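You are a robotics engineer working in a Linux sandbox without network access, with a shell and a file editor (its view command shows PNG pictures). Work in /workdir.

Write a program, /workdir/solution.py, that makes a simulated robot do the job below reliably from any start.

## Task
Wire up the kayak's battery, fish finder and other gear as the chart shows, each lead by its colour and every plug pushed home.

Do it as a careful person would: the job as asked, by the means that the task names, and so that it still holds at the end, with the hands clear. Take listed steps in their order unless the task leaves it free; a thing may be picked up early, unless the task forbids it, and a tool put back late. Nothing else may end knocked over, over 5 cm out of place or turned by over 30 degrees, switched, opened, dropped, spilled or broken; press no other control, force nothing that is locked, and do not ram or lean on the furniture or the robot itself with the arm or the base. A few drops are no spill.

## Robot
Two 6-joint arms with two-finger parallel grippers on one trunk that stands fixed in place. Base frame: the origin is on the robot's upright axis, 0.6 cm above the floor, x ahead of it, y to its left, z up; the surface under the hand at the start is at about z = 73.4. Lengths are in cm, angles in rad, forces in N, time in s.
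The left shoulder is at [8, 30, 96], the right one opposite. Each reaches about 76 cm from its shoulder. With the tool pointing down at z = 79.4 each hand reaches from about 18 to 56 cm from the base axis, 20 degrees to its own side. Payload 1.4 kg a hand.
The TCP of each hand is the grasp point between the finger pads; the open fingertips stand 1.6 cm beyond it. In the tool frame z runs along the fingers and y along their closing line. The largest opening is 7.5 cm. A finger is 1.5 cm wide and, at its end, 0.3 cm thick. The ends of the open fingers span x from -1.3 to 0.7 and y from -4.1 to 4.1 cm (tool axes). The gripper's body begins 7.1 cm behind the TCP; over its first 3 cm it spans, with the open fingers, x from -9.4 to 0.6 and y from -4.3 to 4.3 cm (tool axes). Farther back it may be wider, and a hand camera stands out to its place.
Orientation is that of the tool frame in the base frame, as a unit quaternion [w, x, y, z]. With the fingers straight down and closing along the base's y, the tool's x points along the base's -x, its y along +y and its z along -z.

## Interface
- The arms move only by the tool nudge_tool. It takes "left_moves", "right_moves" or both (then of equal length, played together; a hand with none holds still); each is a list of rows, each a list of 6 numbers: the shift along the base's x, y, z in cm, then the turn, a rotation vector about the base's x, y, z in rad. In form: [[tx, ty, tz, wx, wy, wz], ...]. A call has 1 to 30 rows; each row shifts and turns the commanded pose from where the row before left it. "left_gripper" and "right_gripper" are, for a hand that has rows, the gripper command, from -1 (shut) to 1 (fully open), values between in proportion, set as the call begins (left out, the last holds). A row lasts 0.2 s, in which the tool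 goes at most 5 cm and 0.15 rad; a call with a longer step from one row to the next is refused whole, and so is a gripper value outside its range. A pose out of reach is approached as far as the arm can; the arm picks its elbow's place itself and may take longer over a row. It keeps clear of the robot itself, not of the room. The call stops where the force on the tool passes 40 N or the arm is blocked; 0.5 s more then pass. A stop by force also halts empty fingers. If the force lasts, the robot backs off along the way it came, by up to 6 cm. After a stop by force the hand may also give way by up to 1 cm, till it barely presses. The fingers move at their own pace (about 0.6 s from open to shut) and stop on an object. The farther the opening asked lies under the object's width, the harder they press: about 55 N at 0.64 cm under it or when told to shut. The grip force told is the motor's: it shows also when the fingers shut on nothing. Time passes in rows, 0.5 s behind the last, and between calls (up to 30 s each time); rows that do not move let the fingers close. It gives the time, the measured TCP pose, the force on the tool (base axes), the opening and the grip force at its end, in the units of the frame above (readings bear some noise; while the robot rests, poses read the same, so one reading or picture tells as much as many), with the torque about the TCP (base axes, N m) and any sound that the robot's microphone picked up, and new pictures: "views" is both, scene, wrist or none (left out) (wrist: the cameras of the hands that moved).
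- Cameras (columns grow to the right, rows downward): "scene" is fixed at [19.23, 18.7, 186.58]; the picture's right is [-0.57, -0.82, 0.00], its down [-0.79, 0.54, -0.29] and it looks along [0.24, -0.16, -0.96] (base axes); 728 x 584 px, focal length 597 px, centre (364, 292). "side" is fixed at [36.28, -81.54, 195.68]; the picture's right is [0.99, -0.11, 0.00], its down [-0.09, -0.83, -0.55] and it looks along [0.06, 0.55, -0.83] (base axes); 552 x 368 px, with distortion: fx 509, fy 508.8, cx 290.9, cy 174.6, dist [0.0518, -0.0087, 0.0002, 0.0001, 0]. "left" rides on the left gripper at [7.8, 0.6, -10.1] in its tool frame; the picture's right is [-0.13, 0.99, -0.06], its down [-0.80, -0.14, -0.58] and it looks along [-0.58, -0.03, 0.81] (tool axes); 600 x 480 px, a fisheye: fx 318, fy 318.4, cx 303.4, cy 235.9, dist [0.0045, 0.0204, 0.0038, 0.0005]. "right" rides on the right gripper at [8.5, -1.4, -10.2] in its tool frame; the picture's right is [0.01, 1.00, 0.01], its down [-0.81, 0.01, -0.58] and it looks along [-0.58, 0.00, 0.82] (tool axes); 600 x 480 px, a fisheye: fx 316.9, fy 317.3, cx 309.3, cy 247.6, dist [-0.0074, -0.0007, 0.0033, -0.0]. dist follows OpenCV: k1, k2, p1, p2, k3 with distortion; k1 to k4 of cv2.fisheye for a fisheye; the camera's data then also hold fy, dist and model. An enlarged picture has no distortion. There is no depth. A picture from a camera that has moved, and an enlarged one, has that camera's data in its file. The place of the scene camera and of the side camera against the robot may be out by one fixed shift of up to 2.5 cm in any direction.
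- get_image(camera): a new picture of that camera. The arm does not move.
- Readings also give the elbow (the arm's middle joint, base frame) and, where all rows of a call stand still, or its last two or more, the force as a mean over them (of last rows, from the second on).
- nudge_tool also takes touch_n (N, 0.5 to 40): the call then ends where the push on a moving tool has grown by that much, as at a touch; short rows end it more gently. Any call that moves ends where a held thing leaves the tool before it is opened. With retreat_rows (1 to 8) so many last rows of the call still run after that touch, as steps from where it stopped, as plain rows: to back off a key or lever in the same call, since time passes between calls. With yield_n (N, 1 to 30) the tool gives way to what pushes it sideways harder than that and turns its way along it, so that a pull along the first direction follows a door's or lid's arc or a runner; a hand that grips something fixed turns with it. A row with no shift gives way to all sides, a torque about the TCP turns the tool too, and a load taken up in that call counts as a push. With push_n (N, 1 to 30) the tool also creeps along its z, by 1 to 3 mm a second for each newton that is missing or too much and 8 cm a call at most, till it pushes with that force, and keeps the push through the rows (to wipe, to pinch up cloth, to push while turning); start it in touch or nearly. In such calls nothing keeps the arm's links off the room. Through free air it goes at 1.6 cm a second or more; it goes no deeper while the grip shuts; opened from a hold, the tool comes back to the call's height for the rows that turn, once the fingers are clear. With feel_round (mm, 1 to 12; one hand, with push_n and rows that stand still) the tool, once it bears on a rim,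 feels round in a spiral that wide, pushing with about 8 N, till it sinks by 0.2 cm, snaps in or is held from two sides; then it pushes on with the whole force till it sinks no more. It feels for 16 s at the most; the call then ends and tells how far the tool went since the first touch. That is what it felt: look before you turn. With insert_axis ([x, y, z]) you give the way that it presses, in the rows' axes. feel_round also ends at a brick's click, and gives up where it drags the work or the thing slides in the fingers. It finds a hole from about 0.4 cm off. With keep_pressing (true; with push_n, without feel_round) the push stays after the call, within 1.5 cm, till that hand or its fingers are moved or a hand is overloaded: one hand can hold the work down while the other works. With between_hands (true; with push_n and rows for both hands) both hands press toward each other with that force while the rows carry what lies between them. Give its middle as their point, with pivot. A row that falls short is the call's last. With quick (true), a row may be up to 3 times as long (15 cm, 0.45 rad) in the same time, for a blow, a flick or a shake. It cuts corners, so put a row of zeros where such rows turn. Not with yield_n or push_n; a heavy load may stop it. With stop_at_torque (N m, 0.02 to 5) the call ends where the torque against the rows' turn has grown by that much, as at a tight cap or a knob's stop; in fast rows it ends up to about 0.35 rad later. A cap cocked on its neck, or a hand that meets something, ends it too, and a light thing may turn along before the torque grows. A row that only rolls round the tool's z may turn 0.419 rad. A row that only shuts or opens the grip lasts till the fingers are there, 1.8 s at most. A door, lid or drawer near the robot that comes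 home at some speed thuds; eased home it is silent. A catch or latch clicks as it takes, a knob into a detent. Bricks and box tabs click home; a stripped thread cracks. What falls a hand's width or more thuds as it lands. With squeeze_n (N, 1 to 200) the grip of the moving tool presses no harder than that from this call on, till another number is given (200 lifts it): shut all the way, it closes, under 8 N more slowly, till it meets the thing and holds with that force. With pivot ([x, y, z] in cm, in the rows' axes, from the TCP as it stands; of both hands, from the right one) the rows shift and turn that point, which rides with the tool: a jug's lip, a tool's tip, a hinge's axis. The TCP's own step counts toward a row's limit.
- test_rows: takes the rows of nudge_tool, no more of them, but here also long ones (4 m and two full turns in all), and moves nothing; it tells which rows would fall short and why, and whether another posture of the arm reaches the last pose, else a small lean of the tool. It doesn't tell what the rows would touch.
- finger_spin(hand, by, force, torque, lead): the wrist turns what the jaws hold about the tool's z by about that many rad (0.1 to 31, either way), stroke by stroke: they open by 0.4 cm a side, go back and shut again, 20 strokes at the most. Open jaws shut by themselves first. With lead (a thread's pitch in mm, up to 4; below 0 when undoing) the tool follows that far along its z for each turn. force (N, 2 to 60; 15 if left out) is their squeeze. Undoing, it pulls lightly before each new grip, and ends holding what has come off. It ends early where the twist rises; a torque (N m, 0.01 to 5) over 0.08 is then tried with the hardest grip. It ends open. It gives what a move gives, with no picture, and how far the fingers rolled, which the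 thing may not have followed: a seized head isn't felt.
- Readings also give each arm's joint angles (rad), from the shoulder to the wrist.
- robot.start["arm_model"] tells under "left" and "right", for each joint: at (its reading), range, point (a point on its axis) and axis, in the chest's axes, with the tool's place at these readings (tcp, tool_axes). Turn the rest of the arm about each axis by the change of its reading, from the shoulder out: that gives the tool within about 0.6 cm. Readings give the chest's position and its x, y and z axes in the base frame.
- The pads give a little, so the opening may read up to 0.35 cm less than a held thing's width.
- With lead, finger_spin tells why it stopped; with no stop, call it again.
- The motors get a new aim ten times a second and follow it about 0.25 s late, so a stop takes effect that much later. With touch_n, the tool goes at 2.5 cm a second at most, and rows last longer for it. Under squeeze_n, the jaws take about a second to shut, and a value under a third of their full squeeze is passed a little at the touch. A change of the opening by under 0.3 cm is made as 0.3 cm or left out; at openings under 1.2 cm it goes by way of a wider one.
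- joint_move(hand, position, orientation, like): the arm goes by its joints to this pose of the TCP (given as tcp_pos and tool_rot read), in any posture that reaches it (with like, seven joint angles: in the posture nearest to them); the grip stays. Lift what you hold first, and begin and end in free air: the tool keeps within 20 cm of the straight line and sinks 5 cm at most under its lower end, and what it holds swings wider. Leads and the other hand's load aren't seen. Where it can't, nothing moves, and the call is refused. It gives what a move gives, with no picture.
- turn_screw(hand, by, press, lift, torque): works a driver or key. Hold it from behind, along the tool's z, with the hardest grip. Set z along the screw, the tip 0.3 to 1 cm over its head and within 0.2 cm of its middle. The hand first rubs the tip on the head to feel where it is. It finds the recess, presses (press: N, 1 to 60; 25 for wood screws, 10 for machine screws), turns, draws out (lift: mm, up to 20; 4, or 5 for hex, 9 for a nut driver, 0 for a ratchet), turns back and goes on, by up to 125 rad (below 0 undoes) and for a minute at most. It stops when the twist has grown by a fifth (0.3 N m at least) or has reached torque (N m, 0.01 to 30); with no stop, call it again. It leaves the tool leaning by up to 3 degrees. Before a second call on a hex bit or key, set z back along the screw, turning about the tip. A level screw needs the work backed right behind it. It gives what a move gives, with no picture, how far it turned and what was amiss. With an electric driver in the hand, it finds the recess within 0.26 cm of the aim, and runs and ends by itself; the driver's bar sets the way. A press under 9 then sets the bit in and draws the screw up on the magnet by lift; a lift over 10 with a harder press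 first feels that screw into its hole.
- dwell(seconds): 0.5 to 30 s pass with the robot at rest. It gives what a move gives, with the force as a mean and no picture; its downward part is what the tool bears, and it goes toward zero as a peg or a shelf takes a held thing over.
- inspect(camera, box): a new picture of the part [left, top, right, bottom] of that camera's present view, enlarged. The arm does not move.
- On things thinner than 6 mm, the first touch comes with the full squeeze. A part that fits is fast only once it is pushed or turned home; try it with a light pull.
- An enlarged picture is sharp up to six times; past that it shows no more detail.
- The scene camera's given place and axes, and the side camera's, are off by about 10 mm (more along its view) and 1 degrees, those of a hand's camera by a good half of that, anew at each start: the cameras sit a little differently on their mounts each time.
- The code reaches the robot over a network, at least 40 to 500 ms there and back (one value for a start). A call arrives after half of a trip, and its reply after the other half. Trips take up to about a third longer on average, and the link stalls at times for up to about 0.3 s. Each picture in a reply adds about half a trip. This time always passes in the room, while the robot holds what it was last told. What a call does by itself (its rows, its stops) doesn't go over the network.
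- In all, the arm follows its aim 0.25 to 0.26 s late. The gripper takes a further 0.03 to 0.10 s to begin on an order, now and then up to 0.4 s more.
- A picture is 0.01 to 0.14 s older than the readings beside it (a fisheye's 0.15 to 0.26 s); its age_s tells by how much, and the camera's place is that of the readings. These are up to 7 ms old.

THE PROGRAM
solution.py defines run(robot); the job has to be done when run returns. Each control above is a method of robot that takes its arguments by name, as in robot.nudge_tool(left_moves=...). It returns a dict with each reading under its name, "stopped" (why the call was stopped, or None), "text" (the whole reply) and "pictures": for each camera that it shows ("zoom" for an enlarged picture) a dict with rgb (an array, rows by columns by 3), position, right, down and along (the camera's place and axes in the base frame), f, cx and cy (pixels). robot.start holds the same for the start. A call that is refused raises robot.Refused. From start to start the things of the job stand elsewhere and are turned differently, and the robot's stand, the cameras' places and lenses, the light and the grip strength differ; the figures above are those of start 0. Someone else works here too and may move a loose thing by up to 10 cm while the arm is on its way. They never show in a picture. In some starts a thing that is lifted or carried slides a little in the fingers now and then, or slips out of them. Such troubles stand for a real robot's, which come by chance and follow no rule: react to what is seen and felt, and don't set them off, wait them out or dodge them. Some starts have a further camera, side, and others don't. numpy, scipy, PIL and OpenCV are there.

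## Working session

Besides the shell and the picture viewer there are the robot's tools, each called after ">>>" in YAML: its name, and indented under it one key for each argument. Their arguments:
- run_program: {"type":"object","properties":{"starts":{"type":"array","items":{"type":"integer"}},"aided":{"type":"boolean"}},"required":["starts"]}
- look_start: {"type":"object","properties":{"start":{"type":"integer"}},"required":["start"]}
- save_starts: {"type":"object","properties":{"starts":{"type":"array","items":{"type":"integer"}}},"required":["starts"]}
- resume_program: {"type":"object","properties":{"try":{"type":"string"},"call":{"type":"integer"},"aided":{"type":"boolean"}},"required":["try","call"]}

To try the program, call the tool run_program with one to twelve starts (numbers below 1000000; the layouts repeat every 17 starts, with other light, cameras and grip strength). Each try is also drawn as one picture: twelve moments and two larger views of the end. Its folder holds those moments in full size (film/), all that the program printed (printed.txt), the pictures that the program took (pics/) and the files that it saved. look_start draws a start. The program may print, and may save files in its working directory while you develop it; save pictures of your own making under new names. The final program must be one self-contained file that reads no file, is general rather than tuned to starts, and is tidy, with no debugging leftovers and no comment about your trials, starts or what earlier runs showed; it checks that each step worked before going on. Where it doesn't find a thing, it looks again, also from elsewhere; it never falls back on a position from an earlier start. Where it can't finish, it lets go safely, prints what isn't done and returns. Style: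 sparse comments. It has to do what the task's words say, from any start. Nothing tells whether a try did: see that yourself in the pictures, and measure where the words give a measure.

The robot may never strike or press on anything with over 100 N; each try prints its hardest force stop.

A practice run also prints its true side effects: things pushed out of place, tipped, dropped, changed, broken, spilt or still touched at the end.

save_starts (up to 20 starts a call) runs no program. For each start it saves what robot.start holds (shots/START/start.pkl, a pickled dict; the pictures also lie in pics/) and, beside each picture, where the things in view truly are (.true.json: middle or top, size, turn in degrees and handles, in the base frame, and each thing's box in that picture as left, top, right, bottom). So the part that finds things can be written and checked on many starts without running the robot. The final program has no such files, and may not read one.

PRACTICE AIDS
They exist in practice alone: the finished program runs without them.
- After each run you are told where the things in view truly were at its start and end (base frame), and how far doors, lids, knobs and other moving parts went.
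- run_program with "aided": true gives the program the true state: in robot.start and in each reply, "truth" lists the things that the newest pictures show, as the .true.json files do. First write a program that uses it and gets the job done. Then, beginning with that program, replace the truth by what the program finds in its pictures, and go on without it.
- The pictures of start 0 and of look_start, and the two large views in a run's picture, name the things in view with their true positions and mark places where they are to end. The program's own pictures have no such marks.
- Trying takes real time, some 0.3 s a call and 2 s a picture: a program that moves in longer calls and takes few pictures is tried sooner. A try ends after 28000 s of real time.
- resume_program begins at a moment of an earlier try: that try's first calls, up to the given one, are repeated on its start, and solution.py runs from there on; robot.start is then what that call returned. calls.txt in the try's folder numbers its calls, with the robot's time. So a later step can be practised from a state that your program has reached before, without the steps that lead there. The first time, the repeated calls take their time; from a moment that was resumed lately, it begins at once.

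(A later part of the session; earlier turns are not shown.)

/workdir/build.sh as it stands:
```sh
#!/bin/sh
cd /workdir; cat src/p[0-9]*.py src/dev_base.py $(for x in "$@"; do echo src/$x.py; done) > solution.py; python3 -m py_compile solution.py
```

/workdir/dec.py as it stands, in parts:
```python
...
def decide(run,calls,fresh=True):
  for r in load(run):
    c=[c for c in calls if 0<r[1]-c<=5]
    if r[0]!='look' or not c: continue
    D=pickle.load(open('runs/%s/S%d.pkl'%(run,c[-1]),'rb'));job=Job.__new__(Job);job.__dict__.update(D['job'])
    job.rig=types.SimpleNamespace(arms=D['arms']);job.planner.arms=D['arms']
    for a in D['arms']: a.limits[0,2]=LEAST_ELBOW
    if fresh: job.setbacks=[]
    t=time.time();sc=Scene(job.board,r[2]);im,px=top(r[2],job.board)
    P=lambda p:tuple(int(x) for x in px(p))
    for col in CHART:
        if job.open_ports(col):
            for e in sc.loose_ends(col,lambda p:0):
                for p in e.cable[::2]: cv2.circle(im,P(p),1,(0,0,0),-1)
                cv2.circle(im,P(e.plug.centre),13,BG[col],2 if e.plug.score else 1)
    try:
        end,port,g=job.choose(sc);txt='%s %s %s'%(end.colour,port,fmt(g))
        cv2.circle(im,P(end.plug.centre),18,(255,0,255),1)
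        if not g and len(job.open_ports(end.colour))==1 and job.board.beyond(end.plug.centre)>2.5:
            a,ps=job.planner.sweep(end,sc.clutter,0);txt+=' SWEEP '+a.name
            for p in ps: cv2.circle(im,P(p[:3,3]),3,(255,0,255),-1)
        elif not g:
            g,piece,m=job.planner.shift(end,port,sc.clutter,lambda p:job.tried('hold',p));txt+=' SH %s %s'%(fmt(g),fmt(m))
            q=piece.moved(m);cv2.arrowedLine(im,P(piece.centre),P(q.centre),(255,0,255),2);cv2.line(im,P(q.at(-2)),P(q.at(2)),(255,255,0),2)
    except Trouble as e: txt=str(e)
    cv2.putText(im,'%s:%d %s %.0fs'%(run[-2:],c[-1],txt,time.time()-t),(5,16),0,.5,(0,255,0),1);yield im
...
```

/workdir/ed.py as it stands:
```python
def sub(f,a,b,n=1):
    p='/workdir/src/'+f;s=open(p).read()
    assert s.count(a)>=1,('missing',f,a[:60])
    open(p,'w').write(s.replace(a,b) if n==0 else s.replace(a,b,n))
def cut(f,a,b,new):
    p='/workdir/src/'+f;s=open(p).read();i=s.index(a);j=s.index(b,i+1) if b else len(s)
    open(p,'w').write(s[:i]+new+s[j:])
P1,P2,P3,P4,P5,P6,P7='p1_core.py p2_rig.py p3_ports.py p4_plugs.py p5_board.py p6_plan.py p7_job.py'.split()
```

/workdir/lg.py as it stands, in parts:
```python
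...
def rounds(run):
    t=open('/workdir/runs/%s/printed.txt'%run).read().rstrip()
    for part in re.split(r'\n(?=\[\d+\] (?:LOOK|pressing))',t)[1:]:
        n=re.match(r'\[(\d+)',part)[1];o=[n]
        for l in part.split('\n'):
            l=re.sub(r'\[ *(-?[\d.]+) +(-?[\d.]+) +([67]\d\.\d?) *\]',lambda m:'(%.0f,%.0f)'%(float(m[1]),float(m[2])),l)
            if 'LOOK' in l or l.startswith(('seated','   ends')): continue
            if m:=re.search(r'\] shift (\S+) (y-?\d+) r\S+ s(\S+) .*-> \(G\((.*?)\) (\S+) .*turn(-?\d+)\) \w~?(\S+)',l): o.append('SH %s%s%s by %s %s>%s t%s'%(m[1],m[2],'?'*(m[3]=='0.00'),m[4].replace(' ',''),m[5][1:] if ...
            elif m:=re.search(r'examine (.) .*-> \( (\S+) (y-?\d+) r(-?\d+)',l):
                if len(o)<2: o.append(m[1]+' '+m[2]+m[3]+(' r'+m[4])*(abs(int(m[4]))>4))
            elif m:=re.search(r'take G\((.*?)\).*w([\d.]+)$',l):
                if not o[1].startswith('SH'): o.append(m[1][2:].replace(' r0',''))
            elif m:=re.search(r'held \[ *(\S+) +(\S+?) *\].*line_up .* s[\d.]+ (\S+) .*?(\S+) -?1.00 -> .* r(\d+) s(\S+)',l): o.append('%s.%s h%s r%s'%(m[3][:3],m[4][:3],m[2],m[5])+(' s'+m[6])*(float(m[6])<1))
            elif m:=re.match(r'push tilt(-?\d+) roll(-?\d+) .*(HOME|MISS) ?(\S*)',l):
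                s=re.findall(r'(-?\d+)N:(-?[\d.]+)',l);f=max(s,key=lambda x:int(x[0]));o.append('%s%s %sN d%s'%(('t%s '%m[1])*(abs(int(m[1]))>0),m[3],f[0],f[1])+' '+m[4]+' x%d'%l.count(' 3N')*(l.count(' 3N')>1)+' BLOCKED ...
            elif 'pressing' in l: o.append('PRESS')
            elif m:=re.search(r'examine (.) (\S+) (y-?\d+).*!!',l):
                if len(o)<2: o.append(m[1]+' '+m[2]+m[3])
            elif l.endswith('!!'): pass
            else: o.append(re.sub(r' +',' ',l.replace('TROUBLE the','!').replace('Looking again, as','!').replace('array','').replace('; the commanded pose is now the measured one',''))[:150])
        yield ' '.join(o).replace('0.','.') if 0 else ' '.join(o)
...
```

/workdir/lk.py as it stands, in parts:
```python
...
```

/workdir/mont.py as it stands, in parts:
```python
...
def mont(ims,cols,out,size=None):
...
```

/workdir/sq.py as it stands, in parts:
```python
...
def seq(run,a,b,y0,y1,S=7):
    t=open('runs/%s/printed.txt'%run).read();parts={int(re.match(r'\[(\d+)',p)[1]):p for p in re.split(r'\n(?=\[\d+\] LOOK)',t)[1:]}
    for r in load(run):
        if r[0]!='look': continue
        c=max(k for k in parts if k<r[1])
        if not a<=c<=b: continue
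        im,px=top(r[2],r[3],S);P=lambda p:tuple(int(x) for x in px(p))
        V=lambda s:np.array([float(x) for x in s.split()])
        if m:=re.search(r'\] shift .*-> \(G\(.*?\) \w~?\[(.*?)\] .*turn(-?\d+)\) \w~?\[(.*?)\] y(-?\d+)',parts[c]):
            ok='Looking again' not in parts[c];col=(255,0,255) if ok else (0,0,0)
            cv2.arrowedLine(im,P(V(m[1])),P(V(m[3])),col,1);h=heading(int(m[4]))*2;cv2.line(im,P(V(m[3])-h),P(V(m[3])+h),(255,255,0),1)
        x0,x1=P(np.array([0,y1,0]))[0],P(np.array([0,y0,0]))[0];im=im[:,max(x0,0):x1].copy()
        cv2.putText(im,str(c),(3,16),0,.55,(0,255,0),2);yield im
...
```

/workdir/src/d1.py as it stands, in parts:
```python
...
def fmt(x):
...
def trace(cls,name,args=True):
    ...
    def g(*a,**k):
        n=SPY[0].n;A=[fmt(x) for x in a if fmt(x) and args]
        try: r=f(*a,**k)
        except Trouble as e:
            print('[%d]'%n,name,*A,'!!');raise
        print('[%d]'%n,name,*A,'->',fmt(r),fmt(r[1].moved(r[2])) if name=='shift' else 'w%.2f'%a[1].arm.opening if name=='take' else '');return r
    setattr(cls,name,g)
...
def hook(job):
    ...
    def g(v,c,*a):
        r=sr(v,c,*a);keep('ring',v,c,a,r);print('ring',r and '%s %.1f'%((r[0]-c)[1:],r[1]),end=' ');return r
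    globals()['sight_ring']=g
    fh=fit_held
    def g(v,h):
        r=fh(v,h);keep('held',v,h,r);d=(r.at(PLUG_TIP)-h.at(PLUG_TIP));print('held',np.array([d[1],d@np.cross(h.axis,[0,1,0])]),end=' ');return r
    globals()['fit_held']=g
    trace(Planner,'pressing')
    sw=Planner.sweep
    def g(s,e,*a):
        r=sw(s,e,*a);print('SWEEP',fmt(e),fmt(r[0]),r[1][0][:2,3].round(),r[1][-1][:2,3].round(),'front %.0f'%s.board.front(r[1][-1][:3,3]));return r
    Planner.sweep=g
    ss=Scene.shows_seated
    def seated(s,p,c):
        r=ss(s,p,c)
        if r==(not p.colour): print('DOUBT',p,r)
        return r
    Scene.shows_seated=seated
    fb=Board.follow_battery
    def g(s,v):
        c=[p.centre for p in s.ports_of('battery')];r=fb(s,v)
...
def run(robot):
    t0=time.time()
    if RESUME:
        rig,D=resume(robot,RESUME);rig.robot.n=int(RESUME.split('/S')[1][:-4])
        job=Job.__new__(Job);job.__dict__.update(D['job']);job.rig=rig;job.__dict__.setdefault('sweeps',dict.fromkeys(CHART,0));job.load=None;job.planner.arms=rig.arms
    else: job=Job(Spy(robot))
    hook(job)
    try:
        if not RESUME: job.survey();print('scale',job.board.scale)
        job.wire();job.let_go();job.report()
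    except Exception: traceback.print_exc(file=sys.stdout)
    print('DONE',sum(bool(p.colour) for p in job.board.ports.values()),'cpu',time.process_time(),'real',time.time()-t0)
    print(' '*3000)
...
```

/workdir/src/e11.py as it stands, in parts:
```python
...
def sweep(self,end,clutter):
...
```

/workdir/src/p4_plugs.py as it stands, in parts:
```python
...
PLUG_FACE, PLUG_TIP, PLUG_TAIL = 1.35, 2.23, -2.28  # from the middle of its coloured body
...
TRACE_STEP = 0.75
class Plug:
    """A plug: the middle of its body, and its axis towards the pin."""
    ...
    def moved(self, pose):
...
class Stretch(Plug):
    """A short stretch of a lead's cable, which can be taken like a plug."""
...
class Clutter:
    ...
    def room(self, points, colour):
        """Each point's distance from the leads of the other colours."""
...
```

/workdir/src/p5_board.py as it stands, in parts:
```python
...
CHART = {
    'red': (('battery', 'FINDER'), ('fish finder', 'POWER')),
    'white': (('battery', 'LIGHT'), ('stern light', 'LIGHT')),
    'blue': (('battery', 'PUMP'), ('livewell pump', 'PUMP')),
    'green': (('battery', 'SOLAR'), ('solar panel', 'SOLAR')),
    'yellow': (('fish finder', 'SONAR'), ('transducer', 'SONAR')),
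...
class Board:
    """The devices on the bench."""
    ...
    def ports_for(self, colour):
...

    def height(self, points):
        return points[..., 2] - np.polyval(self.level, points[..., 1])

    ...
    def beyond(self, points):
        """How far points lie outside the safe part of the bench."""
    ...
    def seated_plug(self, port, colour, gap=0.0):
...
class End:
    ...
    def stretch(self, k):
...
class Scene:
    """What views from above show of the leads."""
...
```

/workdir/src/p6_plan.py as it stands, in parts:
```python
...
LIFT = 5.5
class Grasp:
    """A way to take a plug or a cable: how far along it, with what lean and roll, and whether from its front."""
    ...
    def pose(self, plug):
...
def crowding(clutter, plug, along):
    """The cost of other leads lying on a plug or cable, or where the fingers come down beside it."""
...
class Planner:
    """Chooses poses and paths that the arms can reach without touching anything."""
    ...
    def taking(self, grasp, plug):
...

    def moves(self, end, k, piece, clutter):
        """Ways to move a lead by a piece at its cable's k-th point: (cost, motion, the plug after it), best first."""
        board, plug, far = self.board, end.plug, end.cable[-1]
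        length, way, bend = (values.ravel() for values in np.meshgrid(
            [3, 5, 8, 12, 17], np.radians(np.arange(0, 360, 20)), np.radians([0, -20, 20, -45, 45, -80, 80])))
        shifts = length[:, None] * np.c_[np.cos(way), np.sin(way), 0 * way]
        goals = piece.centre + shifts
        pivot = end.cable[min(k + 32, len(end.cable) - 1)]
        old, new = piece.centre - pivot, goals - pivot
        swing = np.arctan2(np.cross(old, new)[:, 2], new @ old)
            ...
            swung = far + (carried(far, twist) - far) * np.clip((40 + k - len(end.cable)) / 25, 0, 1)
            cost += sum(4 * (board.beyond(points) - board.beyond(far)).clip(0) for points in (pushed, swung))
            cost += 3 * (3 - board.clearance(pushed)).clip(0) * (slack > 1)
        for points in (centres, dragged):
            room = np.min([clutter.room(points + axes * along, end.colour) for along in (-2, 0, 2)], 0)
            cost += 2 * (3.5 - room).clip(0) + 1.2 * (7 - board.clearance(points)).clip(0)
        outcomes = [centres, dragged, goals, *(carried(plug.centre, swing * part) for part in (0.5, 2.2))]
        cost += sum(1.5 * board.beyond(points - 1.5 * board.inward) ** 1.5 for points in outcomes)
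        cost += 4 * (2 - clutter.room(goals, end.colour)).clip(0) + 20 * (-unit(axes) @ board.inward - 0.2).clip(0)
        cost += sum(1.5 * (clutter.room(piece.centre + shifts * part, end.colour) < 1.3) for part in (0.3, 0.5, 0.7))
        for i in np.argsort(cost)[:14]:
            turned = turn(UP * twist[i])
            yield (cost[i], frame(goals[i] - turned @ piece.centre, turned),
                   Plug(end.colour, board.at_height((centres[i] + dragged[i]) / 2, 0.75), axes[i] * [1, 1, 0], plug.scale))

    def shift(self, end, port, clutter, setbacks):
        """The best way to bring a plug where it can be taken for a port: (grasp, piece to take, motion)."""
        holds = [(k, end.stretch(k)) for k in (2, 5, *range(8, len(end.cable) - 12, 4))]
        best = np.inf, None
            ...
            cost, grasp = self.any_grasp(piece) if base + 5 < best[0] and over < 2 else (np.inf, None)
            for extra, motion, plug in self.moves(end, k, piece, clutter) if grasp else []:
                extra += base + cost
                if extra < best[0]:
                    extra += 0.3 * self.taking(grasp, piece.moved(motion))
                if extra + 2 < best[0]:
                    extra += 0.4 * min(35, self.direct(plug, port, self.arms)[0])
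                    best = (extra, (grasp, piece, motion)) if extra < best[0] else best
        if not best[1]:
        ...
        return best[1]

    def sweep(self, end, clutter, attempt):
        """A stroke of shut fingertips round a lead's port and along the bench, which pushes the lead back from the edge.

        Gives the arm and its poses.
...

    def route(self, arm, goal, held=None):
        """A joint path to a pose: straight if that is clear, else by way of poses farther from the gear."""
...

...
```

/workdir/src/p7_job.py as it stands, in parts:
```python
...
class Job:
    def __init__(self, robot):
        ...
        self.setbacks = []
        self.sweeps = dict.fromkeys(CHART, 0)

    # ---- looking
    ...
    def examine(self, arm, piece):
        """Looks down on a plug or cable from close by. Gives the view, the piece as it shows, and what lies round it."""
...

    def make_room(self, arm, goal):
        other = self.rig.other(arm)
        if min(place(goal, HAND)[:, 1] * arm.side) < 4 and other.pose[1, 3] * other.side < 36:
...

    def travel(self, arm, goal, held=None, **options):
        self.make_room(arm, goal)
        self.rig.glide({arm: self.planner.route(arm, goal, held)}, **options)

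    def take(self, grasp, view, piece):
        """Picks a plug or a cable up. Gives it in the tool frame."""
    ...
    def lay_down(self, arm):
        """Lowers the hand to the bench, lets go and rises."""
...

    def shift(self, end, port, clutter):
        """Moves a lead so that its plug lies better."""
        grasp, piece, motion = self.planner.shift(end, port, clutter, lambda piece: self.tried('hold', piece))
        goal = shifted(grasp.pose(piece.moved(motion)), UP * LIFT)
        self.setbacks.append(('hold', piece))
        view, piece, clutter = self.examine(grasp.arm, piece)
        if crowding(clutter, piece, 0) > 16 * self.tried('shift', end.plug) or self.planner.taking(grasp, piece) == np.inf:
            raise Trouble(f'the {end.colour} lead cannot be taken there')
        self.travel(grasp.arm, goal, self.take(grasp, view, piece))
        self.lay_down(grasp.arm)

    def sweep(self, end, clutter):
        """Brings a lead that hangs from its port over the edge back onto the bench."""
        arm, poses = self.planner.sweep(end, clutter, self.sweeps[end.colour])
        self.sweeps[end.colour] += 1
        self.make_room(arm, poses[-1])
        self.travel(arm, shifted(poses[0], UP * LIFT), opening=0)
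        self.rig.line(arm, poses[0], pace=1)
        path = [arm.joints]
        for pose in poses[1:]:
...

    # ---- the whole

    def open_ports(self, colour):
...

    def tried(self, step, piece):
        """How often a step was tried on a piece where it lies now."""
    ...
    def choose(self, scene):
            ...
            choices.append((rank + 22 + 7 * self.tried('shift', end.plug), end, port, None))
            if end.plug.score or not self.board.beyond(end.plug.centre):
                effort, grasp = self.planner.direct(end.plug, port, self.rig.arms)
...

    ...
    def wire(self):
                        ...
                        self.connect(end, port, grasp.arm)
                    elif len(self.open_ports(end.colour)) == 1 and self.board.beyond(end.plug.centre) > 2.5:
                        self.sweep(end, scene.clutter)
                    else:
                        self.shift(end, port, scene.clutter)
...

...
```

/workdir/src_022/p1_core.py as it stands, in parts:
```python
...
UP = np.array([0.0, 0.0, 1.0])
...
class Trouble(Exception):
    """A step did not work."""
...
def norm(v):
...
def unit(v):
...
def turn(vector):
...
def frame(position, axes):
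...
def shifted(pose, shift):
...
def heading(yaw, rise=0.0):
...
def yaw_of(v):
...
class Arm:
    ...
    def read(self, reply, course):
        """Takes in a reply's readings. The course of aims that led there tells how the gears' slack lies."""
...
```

View /workdir/runs/026_start57/sw.png

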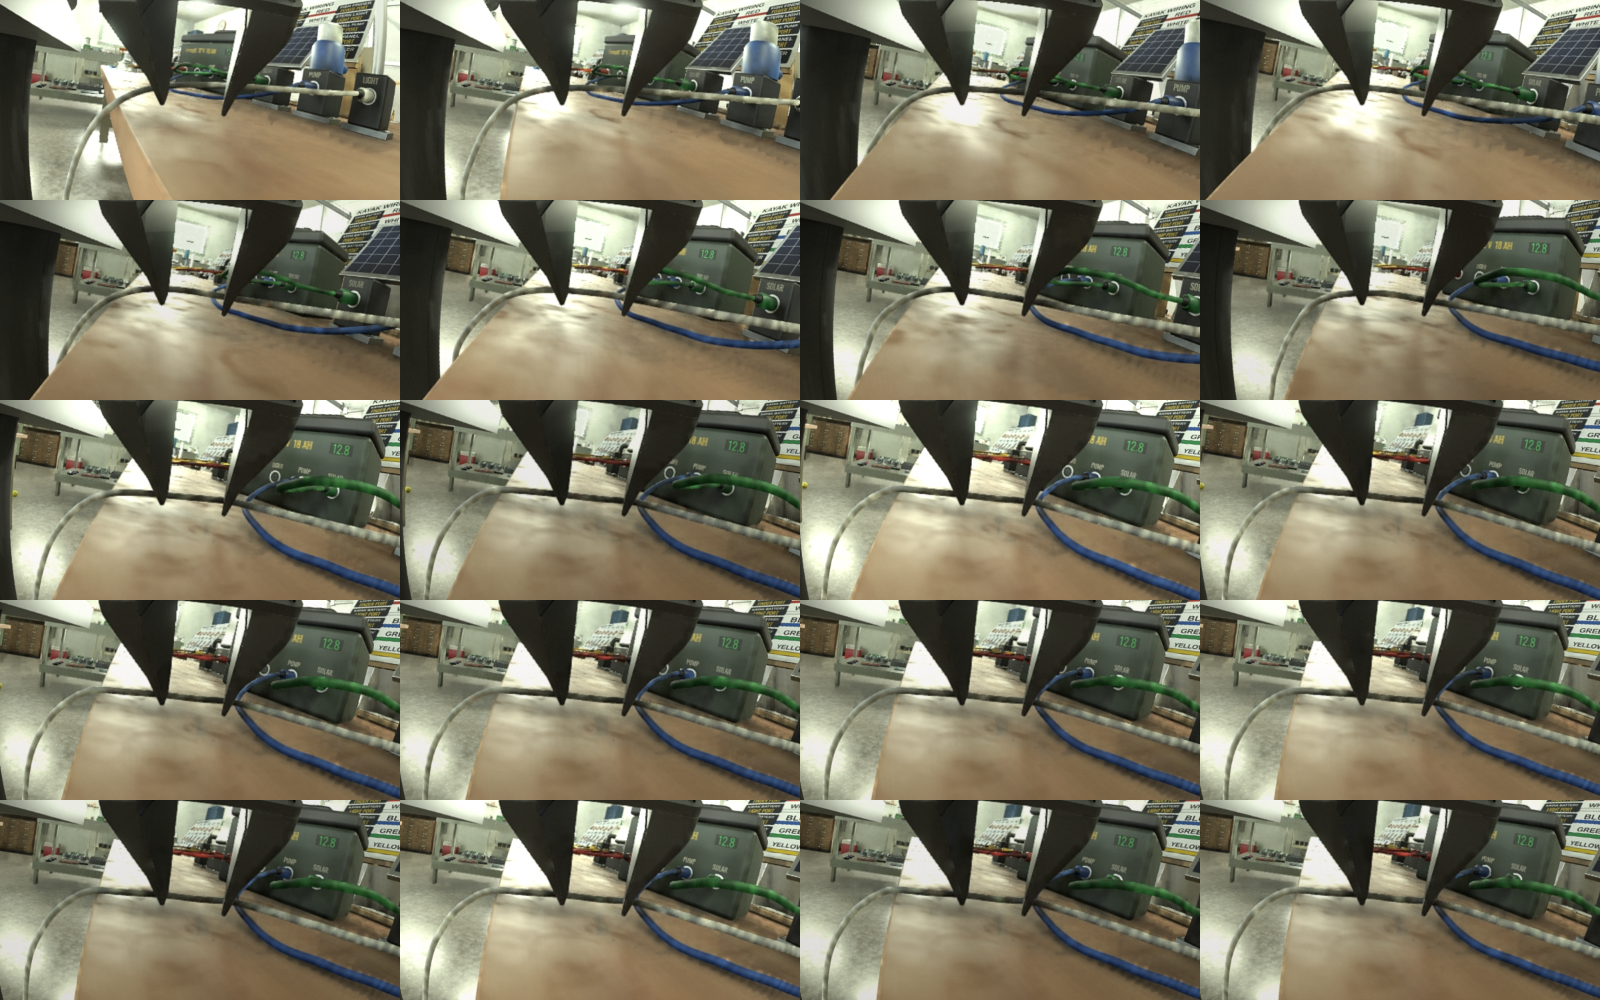

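```bash
cd /workdir
cat > tmp/e.py <<'E'
from ed import *
cut(P6,"    def sweep(self, end","    def route(self",'''    def haul(self, end, clutter, setbacks):
        """The best way to hoist a lead that hangs from its port and swing it over the bench: (grasp, piece, its places)."""
        board = self.board
        port, other = sorted(board.ports_for(end.colour), key=lambda port: not port.colour)
        root, outward = board.seated_plug(port, end.colour).at(PLUG_TAIL), yaw_of(-board.inward)
        best = np.inf, None
        for k, way, swing, share in itertools.product(range(2, len(end.cable) - 12, 2), (1, -1), (68, 55), (0.8, 0.5)):
            piece = end.stretch(k)
            leash, tail = 0.9 * norm(piece.centre - root), TRACE_STEP * k + 2
            rise = min(share * leash, 0.7 * tail)

            def at(bearing, up, yaw):
                return Stretch(end.colour, root + heading(bearing) * np.sqrt(leash ** 2 - up ** 2) + UP * up, heading(yaw), piece.scale)

            places = [at(yaw_of(piece.centre - root), up, yaw_of(piece.axis)) for up in (rise / 2, rise)]
            places += [at(outward + way * swing, up, outward + way * (swing + 25)) for up in (rise, rise / 2, 0)]
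            laid = places[-1].at(np.linspace(0, tail, 8))
            base = (0.7 * k + crowding(clutter, piece, 0) + 4 * setbacks(piece) + 20 * max(0, board.beyond(piece.centre) - 2)
                    + (68 - swing) / 4 + 8 * (0.8 - share) + 4 * board.beyond(laid).max()
                    + np.sum(clutter.room(laid, end.colour) < 1.5) + 6 * ((other.centre - port.centre) @ places[-1].axis < 0))
            for arm, reverse, lean in itertools.product(self.arms, (True, False), (15, 0, -15)):
                grasp = Grasp(arm, 0, lean, 0, reverse)
                if base + 1 < best[0] and board.beyond(piece.centre) < 3.5:
                    cost = base + self.cost(arm, [grasp.pose(stop) for stop in [piece] + places])
                    best = (cost, (grasp, piece, places)) if cost < best[0] else best
        if not best[1]:
            raise Trouble(f'the {end.colour} lead cannot be brought back from the edge')
        return best[1]

''')
sub(P6,'(grasp, piece to take, motion)."""','(grasp, piece to take, its places)."""')
sub(P6,"best = (extra, (grasp, piece, motion)) if extra","best = (extra, (grasp, piece, [piece.moved(shifted(motion, UP * LIFT))])) if extra")
cut(P7,"    def shift(self, end, port, clutter):","    # ---- the whole",'''    def shift(self, end, port, clutter):
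        """Moves a lead so that its plug lies better."""
        def setbacks(piece):
            return self.tried('hold', piece)

        if len(self.open_ports(end.colour)) == 1 and self.board.beyond(end.plug.centre) > 4.5:
            grasp, piece, places = self.planner.haul(end, clutter, setbacks)
        else:
            grasp, piece, places = self.planner.shift(end, port, clutter, setbacks)
        self.setbacks.append(('hold', piece))
        view, piece, clutter = self.examine(grasp.arm, piece)
        if crowding(clutter, piece, 0) > 16 * self.tried('shift', end.plug) or self.planner.taking(grasp, piece) == np.inf:
            raise Trouble(f'the {end.colour} lead cannot be taken there')
        held = self.take(grasp, view, piece)
        for stop in places:
            self.travel(grasp.arm, grasp.pose(stop), held)
        self.lay_down(grasp.arm)

''')
sub(P7,'''    def make_room(self, arm, goal):
        other''','''    def travel(self, arm, goal, held=None, **options):
        other''')
sub(P7,'''
    def travel(self, arm, goal, held=None, **options):
        self.make_room(arm, goal)
''','')
sub(P7,"        self.sweeps = dict.fromkeys(CHART, 0)\n","")
sub(P7,"""                    elif len(self.open_ports(end.colour)) == 1 and self.board.beyond(end.plug.centre) > 2.5:
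                        self.sweep(end, scene.clutter)
""","")
cut('d1.py',"    sw=Planner.sweep","    ss=Scene.shows_seated","    trace(Planner,'haul')\n")
sub('d1.py',"fmt(r[1].moved(r[2])) if name=='shift'","fmt(r[2][-1]) if name in('shift','haul')")
sub('d1.py',"job.__dict__.setdefault('sweeps',dict.fromkeys(CHART,0));","[p.__dict__.setdefault(k,0) for p in job.board.ports.values() for k in('presses','doubts')];")
sub('d1.py',"print('[%d]'%n,name,*A,'->',fmt(r),","print('[%d]'%n,name,*A,'->',fmt(r[:2] if name in('shift','haul') else r),")
s=open('/workdir/lg.py').read()
i=s.index("            if m:=re.search(r'\\] shift");j=s.index("            elif m:=re.search(r'examine (.) .*->")
s=s[:i]+r'''            if m:=re.search(r'\] (shift|haul) (\S+) (y-?\d+) r\S+ s(\S+) .*-> \(G\((.*?)\) (\S+) y(-?\d+) .*?\) \w~?(\S+) y(-?\d+)',l): o.append('%s %s%s%s by %s %s>%s t%d'%(m[1][:2].upper(),m[2],m[3],'?'*(m[4]=='0.00'),m[5].replace(' ',''),m[6][1:] if '~' in m[6] else '',m[8],(int(m[9])-int(m[7])+180)%360-180))
'''+s[j:]
s=s.replace(r"([67]\d\.\d?)",r"([678]\d\.\d?)")
open('/workdir/lg.py','w').write(s)
s=open('/workdir/sq.py').read()
s=s.replace(r"\] shift .*-> \(G\(.*?\) \w~?\[(.*?)\] .*turn(-?\d+)\) ",r"\] (?:shift|haul) .*-> \(G\(.*?\) \w~?\[(.*?)\] y(-?\d+) .*?\) ")
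open('/workdir/sq.py','w').write(s)
s=open('/workdir/dec.py').read()
i=s.index("        if not g and len");j=s.index("cv2.arrowedLine")
s=s[:i]+"""        if not g:
            sb=lambda p:job.tried('hold',p)
            g,piece,m=job.planner.haul(end,sc.clutter,sb) if len(job.open_ports(end.colour))==1 and job.board.beyond(end.plug.centre)>4.5 else job.planner.shift(end,port,sc.clutter,sb)
            txt+=' SH %s z%.0f'%(fmt(g),max(job.board.height(x.centre) for x in m));q=m[-1];"""+s[j:]
open('/workdir/dec.py','w').write(s)
E
python3 - < tmp/e.py && python3 dec.py 021_start34:534 022_start56:234,437 022_start57:562,362,614 && ./build.sh d1
```

```text
(no output)
```

View /workdir/tmp/lk.png

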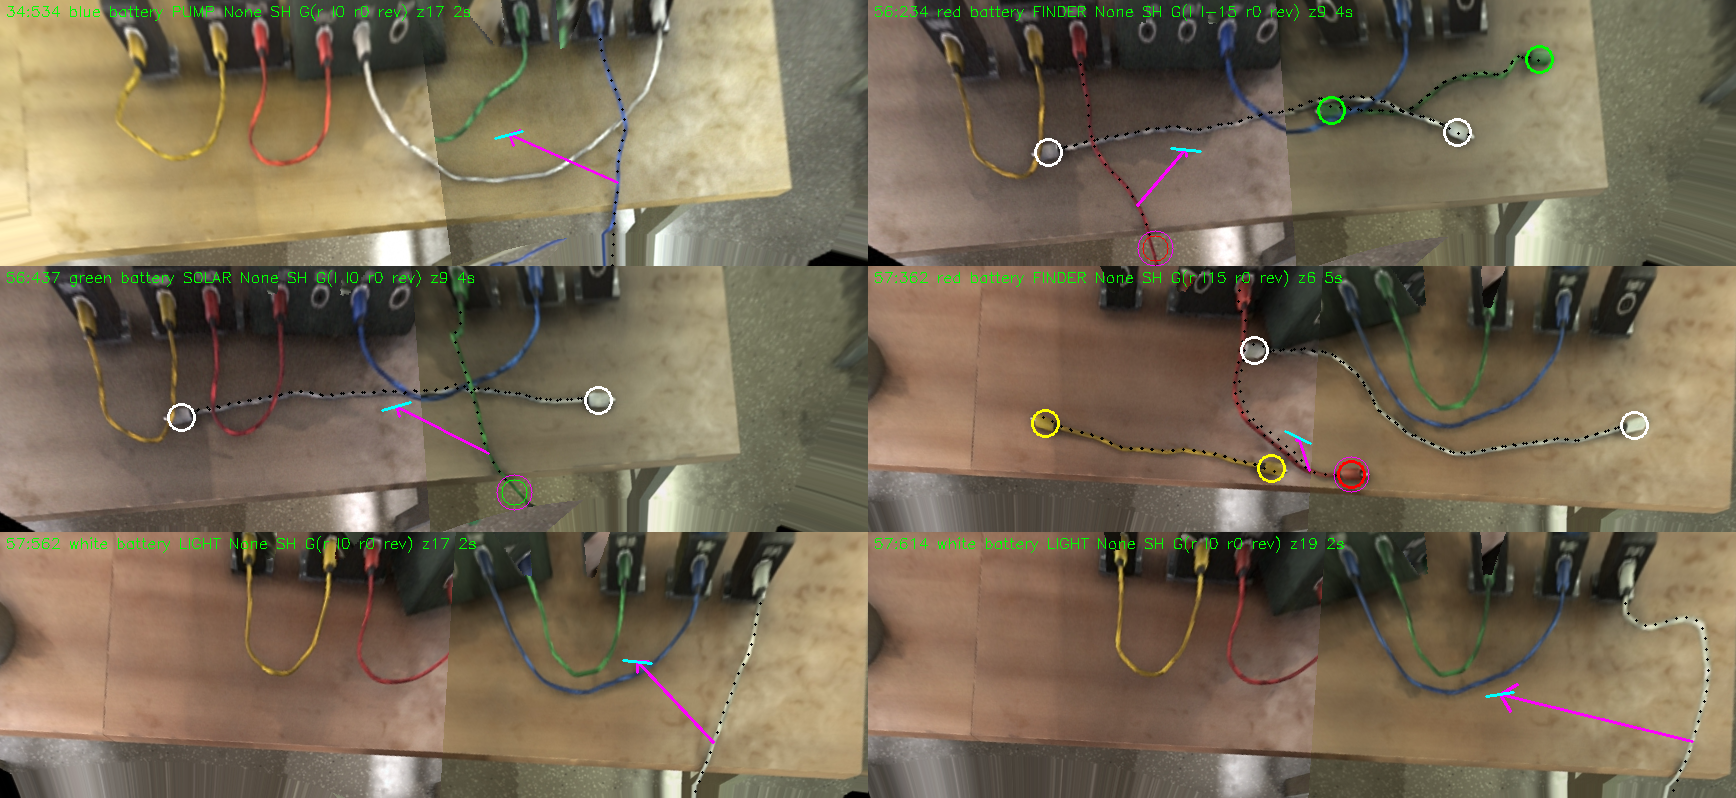

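```bash
cd /workdir && cat > src/e10.py <<'E'
RESUME='021_start34/S534.pkl'
MOST_STEPS=5
E
./build.sh d1 e10
```

```text
(no output)
```

>>> resume_program:
  try: "021_start34"
  call: 534

```text
start 34: the program ran to its end; ended at 1296 s after 74 calls; force stops 0; side effects: none; picture: runs/027_start34/film.png
truly, at the start (base frame, cm): white lead middle [32.9, -9.7, 73.6]; white plug middle [31.4, 19.4, 74.1], turned -4.0 degrees; white plug middle [40.8, -38.2, 74.1], turned -11.0 degrees; blue lead middle [44.2, -19.4, 73.7]; blue plug middle [44.4, 1.1, 74.1], turned 11.0 degrees; blue plug middle [42.5, -39.6, 74.1], turned -156.0 degrees; yellow lead middle [43.6, 24.0, 73.9]; yellow plug middle [48.4, 39.8, 74.1], turned -112.0 degrees; yellow plug middle [40.0, 7.9, 74.1], turned -18.0 degrees; green lead middle [46.0, -29.3, 73.9]; green plug middle [46.6, -14.4, 74.1], turned -102.0 degrees; green plug middle [48.2, -44.0, 74.1], turned -109.0 degrees; red lead middle [44.3, 31.5, 73.7]; red plug middle [42.8, 47.8, 74.1], turned -84.0 degrees; red plug middle [47.8, 15.4, 74.1], turned 6.0 degrees; kayak battery middle [58.0, 7.6, 82.0], turned -85.0 degrees
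truly, at the end (base frame, cm): white lead middle [40.3, -12.7, 75.0]; white plug middle [49.9, 9.2, 77.6], turned 2.0 degrees; white plug middle [53.6, -32.8, 77.7], turned 152.0 degrees; blue lead middle [41.3, -19.7, 78.4]; blue plug middle [40.7, -27.7, 74.3], turned -158.0 degrees; blue plug middle [53.2, -24.8, 77.7], turned 87.0 degrees; yellow lead middle [42.2, 33.4, 77.1]; yellow plug middle [50.6, 27.2, 77.7], turned -87.0 degrees; yellow plug middle [50.3, 37.6, 77.7], turned -88.0 degrees; green lead middle [44.3, -7.5, 76.4]; green plug middle [50.7, -0.3, 77.6], turned 59.0 degrees; green plug middle [52.9, -15.4, 77.7], turned -6.0 degrees; red lead middle [41.6, 19.0, 76.5]; red plug middle [50.8, 21.9, 77.7], turned 61.0 degrees; red plug middle [49.5, 13.9, 77.6], turned -88.0 degrees; kayak battery middle [58.0, 7.6, 82.0], turned -85.0 degrees
```

```bash
cd /workdir && cut -c1-220 runs/027_start34/printed.txt | head -34; python3 sq.py 027_start34,500,700,-55,10
```

```text
[534] LOOK cpu1
   ends (b[ 11.9 -25.9  74.1] y179 r0 s0.00 n56)
[537] haul b[ 11.9 -25.9  74.1] y179 r0 s0.00 n56 -> (G(r l0 r0 rev) b~[ 33.7 -26.2  73.7] y-179 r0 s0.00) b~[ 40.5 -10.9  77.4] y105 r0 s0.00
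[537] examine R b~[ 33.7 -26.2  73.7] y-179 r0 s0.00 -> ( b~[ 33.7 -25.9  73.7] y-173 r0 s1.16 ) 
[539] take G(r l0 r0 rev) b~[ 33.7 -25.9  73.7] y-173 r0 s1.16 -> b~[0.1 0.  1.1] y-0 r-0 s1.17 w0.32
[555] LOOK cpu3
   ends (b[ 32.  -20.9  74.1] y-120 r1 s0.80 n53)
[559] examine L b[ 32.  -20.9  74.1] y-120 r1 s0.80 -> ( b[ 31.9 -21.2  74.1] y-127 r11 s0.90 ) 
Looking again, as the blue plug cannot be taken as it lies.
[562] LOOK cpu6
   ends (b[ 31.9 -20.8  74.1] y-112 r-2 s0.67 n54)
[566] examine L b[ 31.9 -20.8  74.1] y-112 r-2 s0.67 -> ( b[ 32.  -21.3  73.9] y-129 r12 s0.87 ) 
Looking again, as the blue plug cannot be taken as it lies.
[569] LOOK cpu8
   ends (b[ 31.9 -20.7  74. ] y-112 r-1 s0.68 n51)
[573] shift b[ 31.9 -20.7  74. ] y-112 r-1 s0.68 n51 battery PUMP -> (G(r l15 r0 rev) b[ 31.9 -20.7  74. ] y-112 r-1 s0.68) b[ 37.9 -31.1  79.5] y-72 r-1 s0.68
[573] examine R b[ 31.9 -20.7  74. ] y-112 r-1 s0.68 -> ( b[ 32.  -20.8  74.1] y-127 r8 s0.79 ) 
[575] take G(r l15 r0 rev) b[ 32.  -20.8  74.1] y-127 r8 s0.79 -> b[0.02 0.   1.01] y0 r-22 s0.62 w1.28
[586] LOOK cpu10
   ends (b[ 37.8 -31.   74. ] y-69 r2 s0.76 n54)
[589] examine R b[ 37.8 -31.   74. ] y-69 r2 s0.76 -> ( b[ 38.2 -31.1  73.9] y-73 r5 s0.89 ) 
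[591] take G(r l48 r0) b[ 38.2 -31.1  73.9] y-73 r5 s0.89 -> b[-0.47  0.    1.46] y-180 r39 s0.80 w1.28
ring [ 0.59 -0.03] 0.6   # 603 force [array([ -1.1, -11.6,   2.4])]
held [0.24 0.03] [598] line_up R b[-0.47  0.    1.46] y-180 r39 s0.80 battery PUMP 1.00 -> b[-0.44  0.24  1.5 ] y180 r37 s1.17 
Looking again, as the blue plug sits badly in the fingers.
Not done: the blue plug is not in battery PUMP.
DONE 9 cpu 13.152943909 real 230.58565258979797
                                                                                                                                                                                                                            Traceback (most recent call last):
  File "/workdir/sq.py", line 18, in <module>
    ims=[im for a in sys.argv[1:] for im in seq(a.split(',')[0],*map(int,a.split(',')[1:]))]
                                            ~~~^^^^^^^^^^^^^^^^^^^^^^^^^^^^^^^^^^^^^^^^^^^^
  File "/workdir/sq.py", line 8, in seq
    c=max(k for k in parts if k<r[1])
ValueError: max() iterable argument is empty
```

```bash
cd /workdir && sed -i "s/t=open('runs\/%s\/printed.txt'%run).read();/t='\\\\n'+open('runs\/%s\/printed.txt'%run).read();/" sq.py && sed -i "s/t=open('\/workdir\/runs/t='\\\\n'+open('\/workdir\/runs/" lg.py && python3 sq.py 027_start34,500,700,-50,10 && python3 - <<'E'
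import glob,cv2,sys
sys.path.insert(0,'/workdir')
from mont import mont
f=sorted(glob.glob('/workdir/runs/027_start34/pics/*.png'))[-4:]
a=cv2.imread('/workdir/tmp/lk.png')
mont([cv2.imread(x)[::-1,::-1] for x in f],4,'/workdir/tmp/lk2.png',(420,380))
mont([a,'/workdir/tmp/lk2.png'],1,'/workdir/tmp/lk.png')
E
```

```text
(no output)
```

View /workdir/tmp/lk.png

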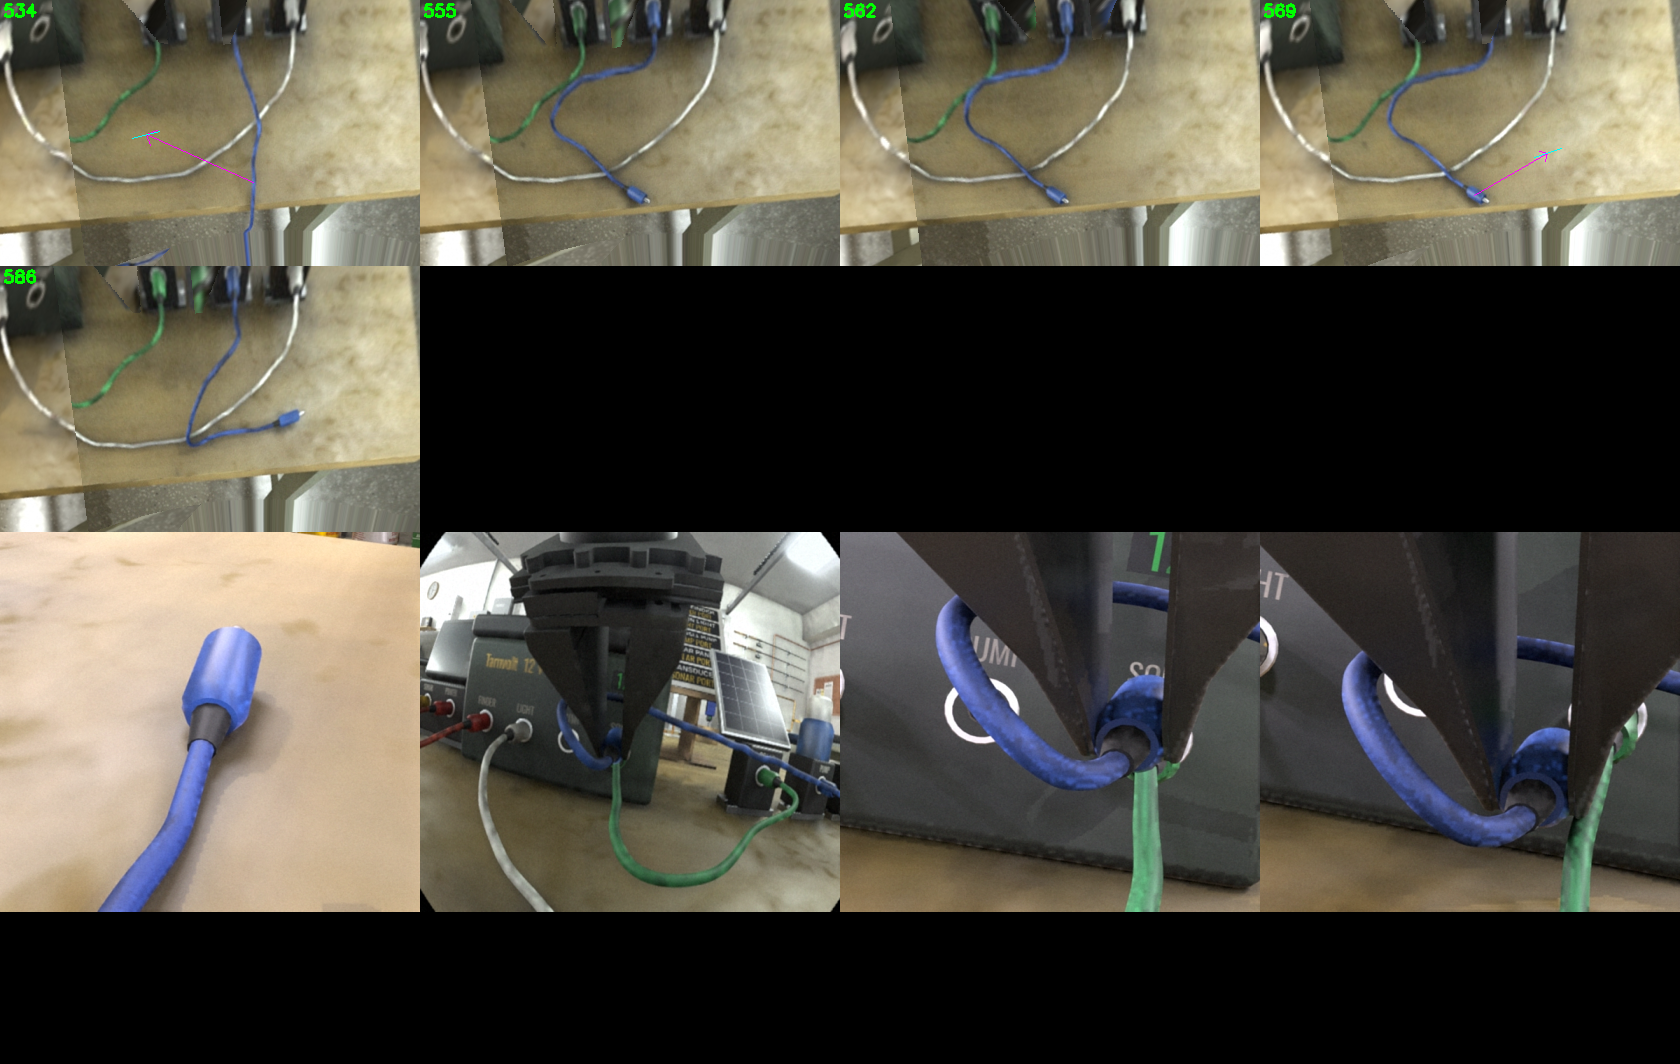

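```bash
cd /workdir
cat > tmp/e.py <<'E'
from ed import *
sub(P5,"    def height(self, points):",'''    def turn_due(self, end, port):
        """By how many rad a plug has to be turned to its port so that its lead does not coil."""
        anchors = [other for other in self.ports_for(end.colour) if other.colour]
        if not anchors:
            return np.arctan2(np.cross(end.plug.axis, port.inward)[2], end.plug.axis @ port.inward)
        ways = np.array([-self.inward, *np.diff(end.cable[::-4], axis=0), end.plug.axis])
        yaws = np.unwrap(np.arctan2(ways[:, 1], ways[:, 0]))
        half_turn = np.pi * np.sign(anchors[0].centre[1] - port.centre[1])
        return half_turn + np.radians(yaw_of(port.inward) - yaw_of(self.inward)) - (yaws[-1] - yaws[0])

    def height(self, points):''')
sub(P6,"def moves(self, end, k, piece, clutter):","def moves(self, end, port, k, piece, clutter):")
sub(P6,"self.moves(end, k, piece, clutter)","self.moves(end, port, k, piece, clutter)")
sub(P6," + 20 * (-unit(axes) @ board.inward - 0.2).clip(0)"," + 16 * (np.abs(board.turn_due(end, port) - twist) - 1.8).clip(0)")
sub(P7,"            if end.plug.score or not self.board.beyond(end.plug.centre):","            if (end.plug.score or not self.board.beyond(end.plug.centre)) and abs(self.board.turn_due(end, port)) < np.pi:")
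E
python3 - < tmp/e.py && python3 dec.py 027_start34:555,586 022_start57:78,362 && ./build.sh d1
```

```text
(no output)
```

View /workdir/tmp/lk.png

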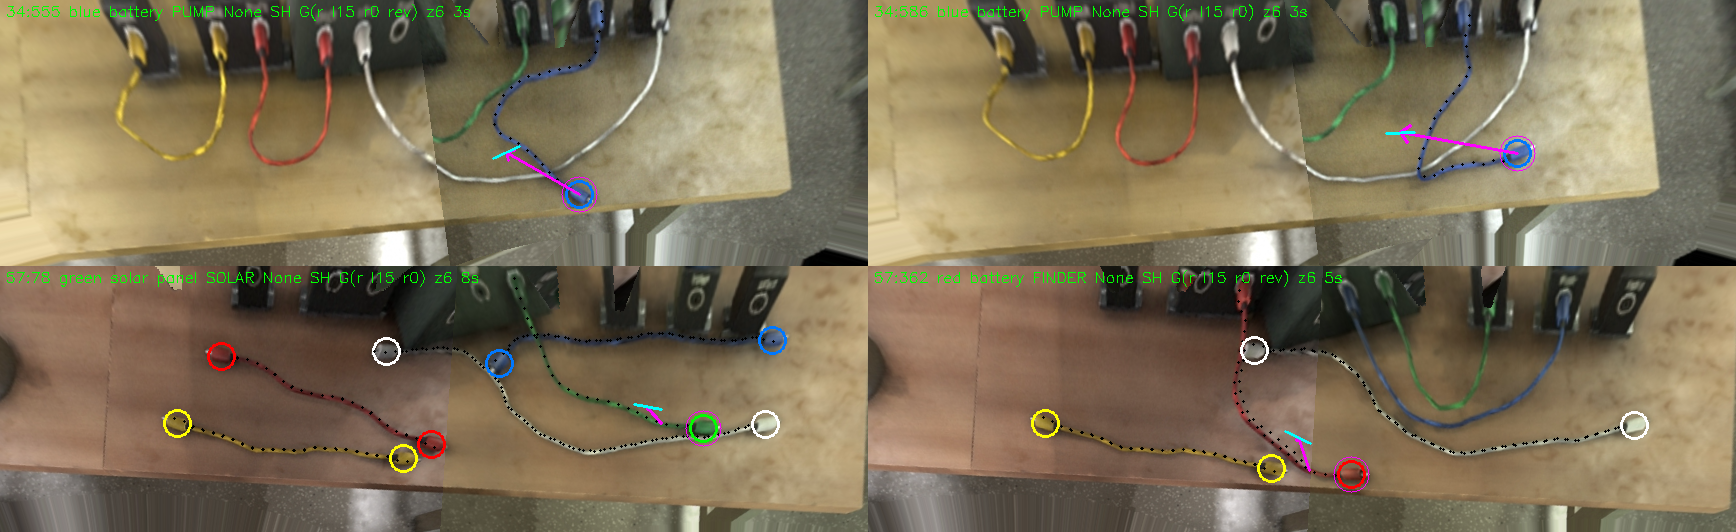

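```bash
cd /workdir && cat > tmp/e.py <<'E'
from ed import *
sub(P6,"(cost, motion, the plug after it)","(cost, its places, the plug then)")
sub(P6,"""            turned = turn(UP * twist[i])
            yield (cost[i], frame(goals[i] - turned @ piece.centre, turned),
                   Plug(""","""            places = [type(piece)(end.colour, piece.centre + shifts[i] * part + UP * LIFT,
                                  turn(UP * twist[i] * part) @ piece.axis, piece.scale) for part in (0.5, 1)]
            yield (cost[i], places[int(abs(twist[i]) < 1.5):],
                   Plug(""")
sub(P6,"for extra, motion, plug in self.moves","for extra, places, plug in self.moves")
sub(P6,"extra += 0.3 * self.taking(grasp, piece.moved(motion))","""poses = [grasp.pose(stop) for stop in [piece] + places]
                    extra += 0.3 * self.cost(grasp.arm, poses + [shifted(poses[-1], -UP * LIFT)])""")
sub(P6,"[piece.moved(shifted(motion, UP * LIFT))]","places")
E
python3 - < tmp/e.py && python3 dec.py 027_start34:555,586 022_start57:78,362 && ./build.sh d1
```

```text
(no output)
```

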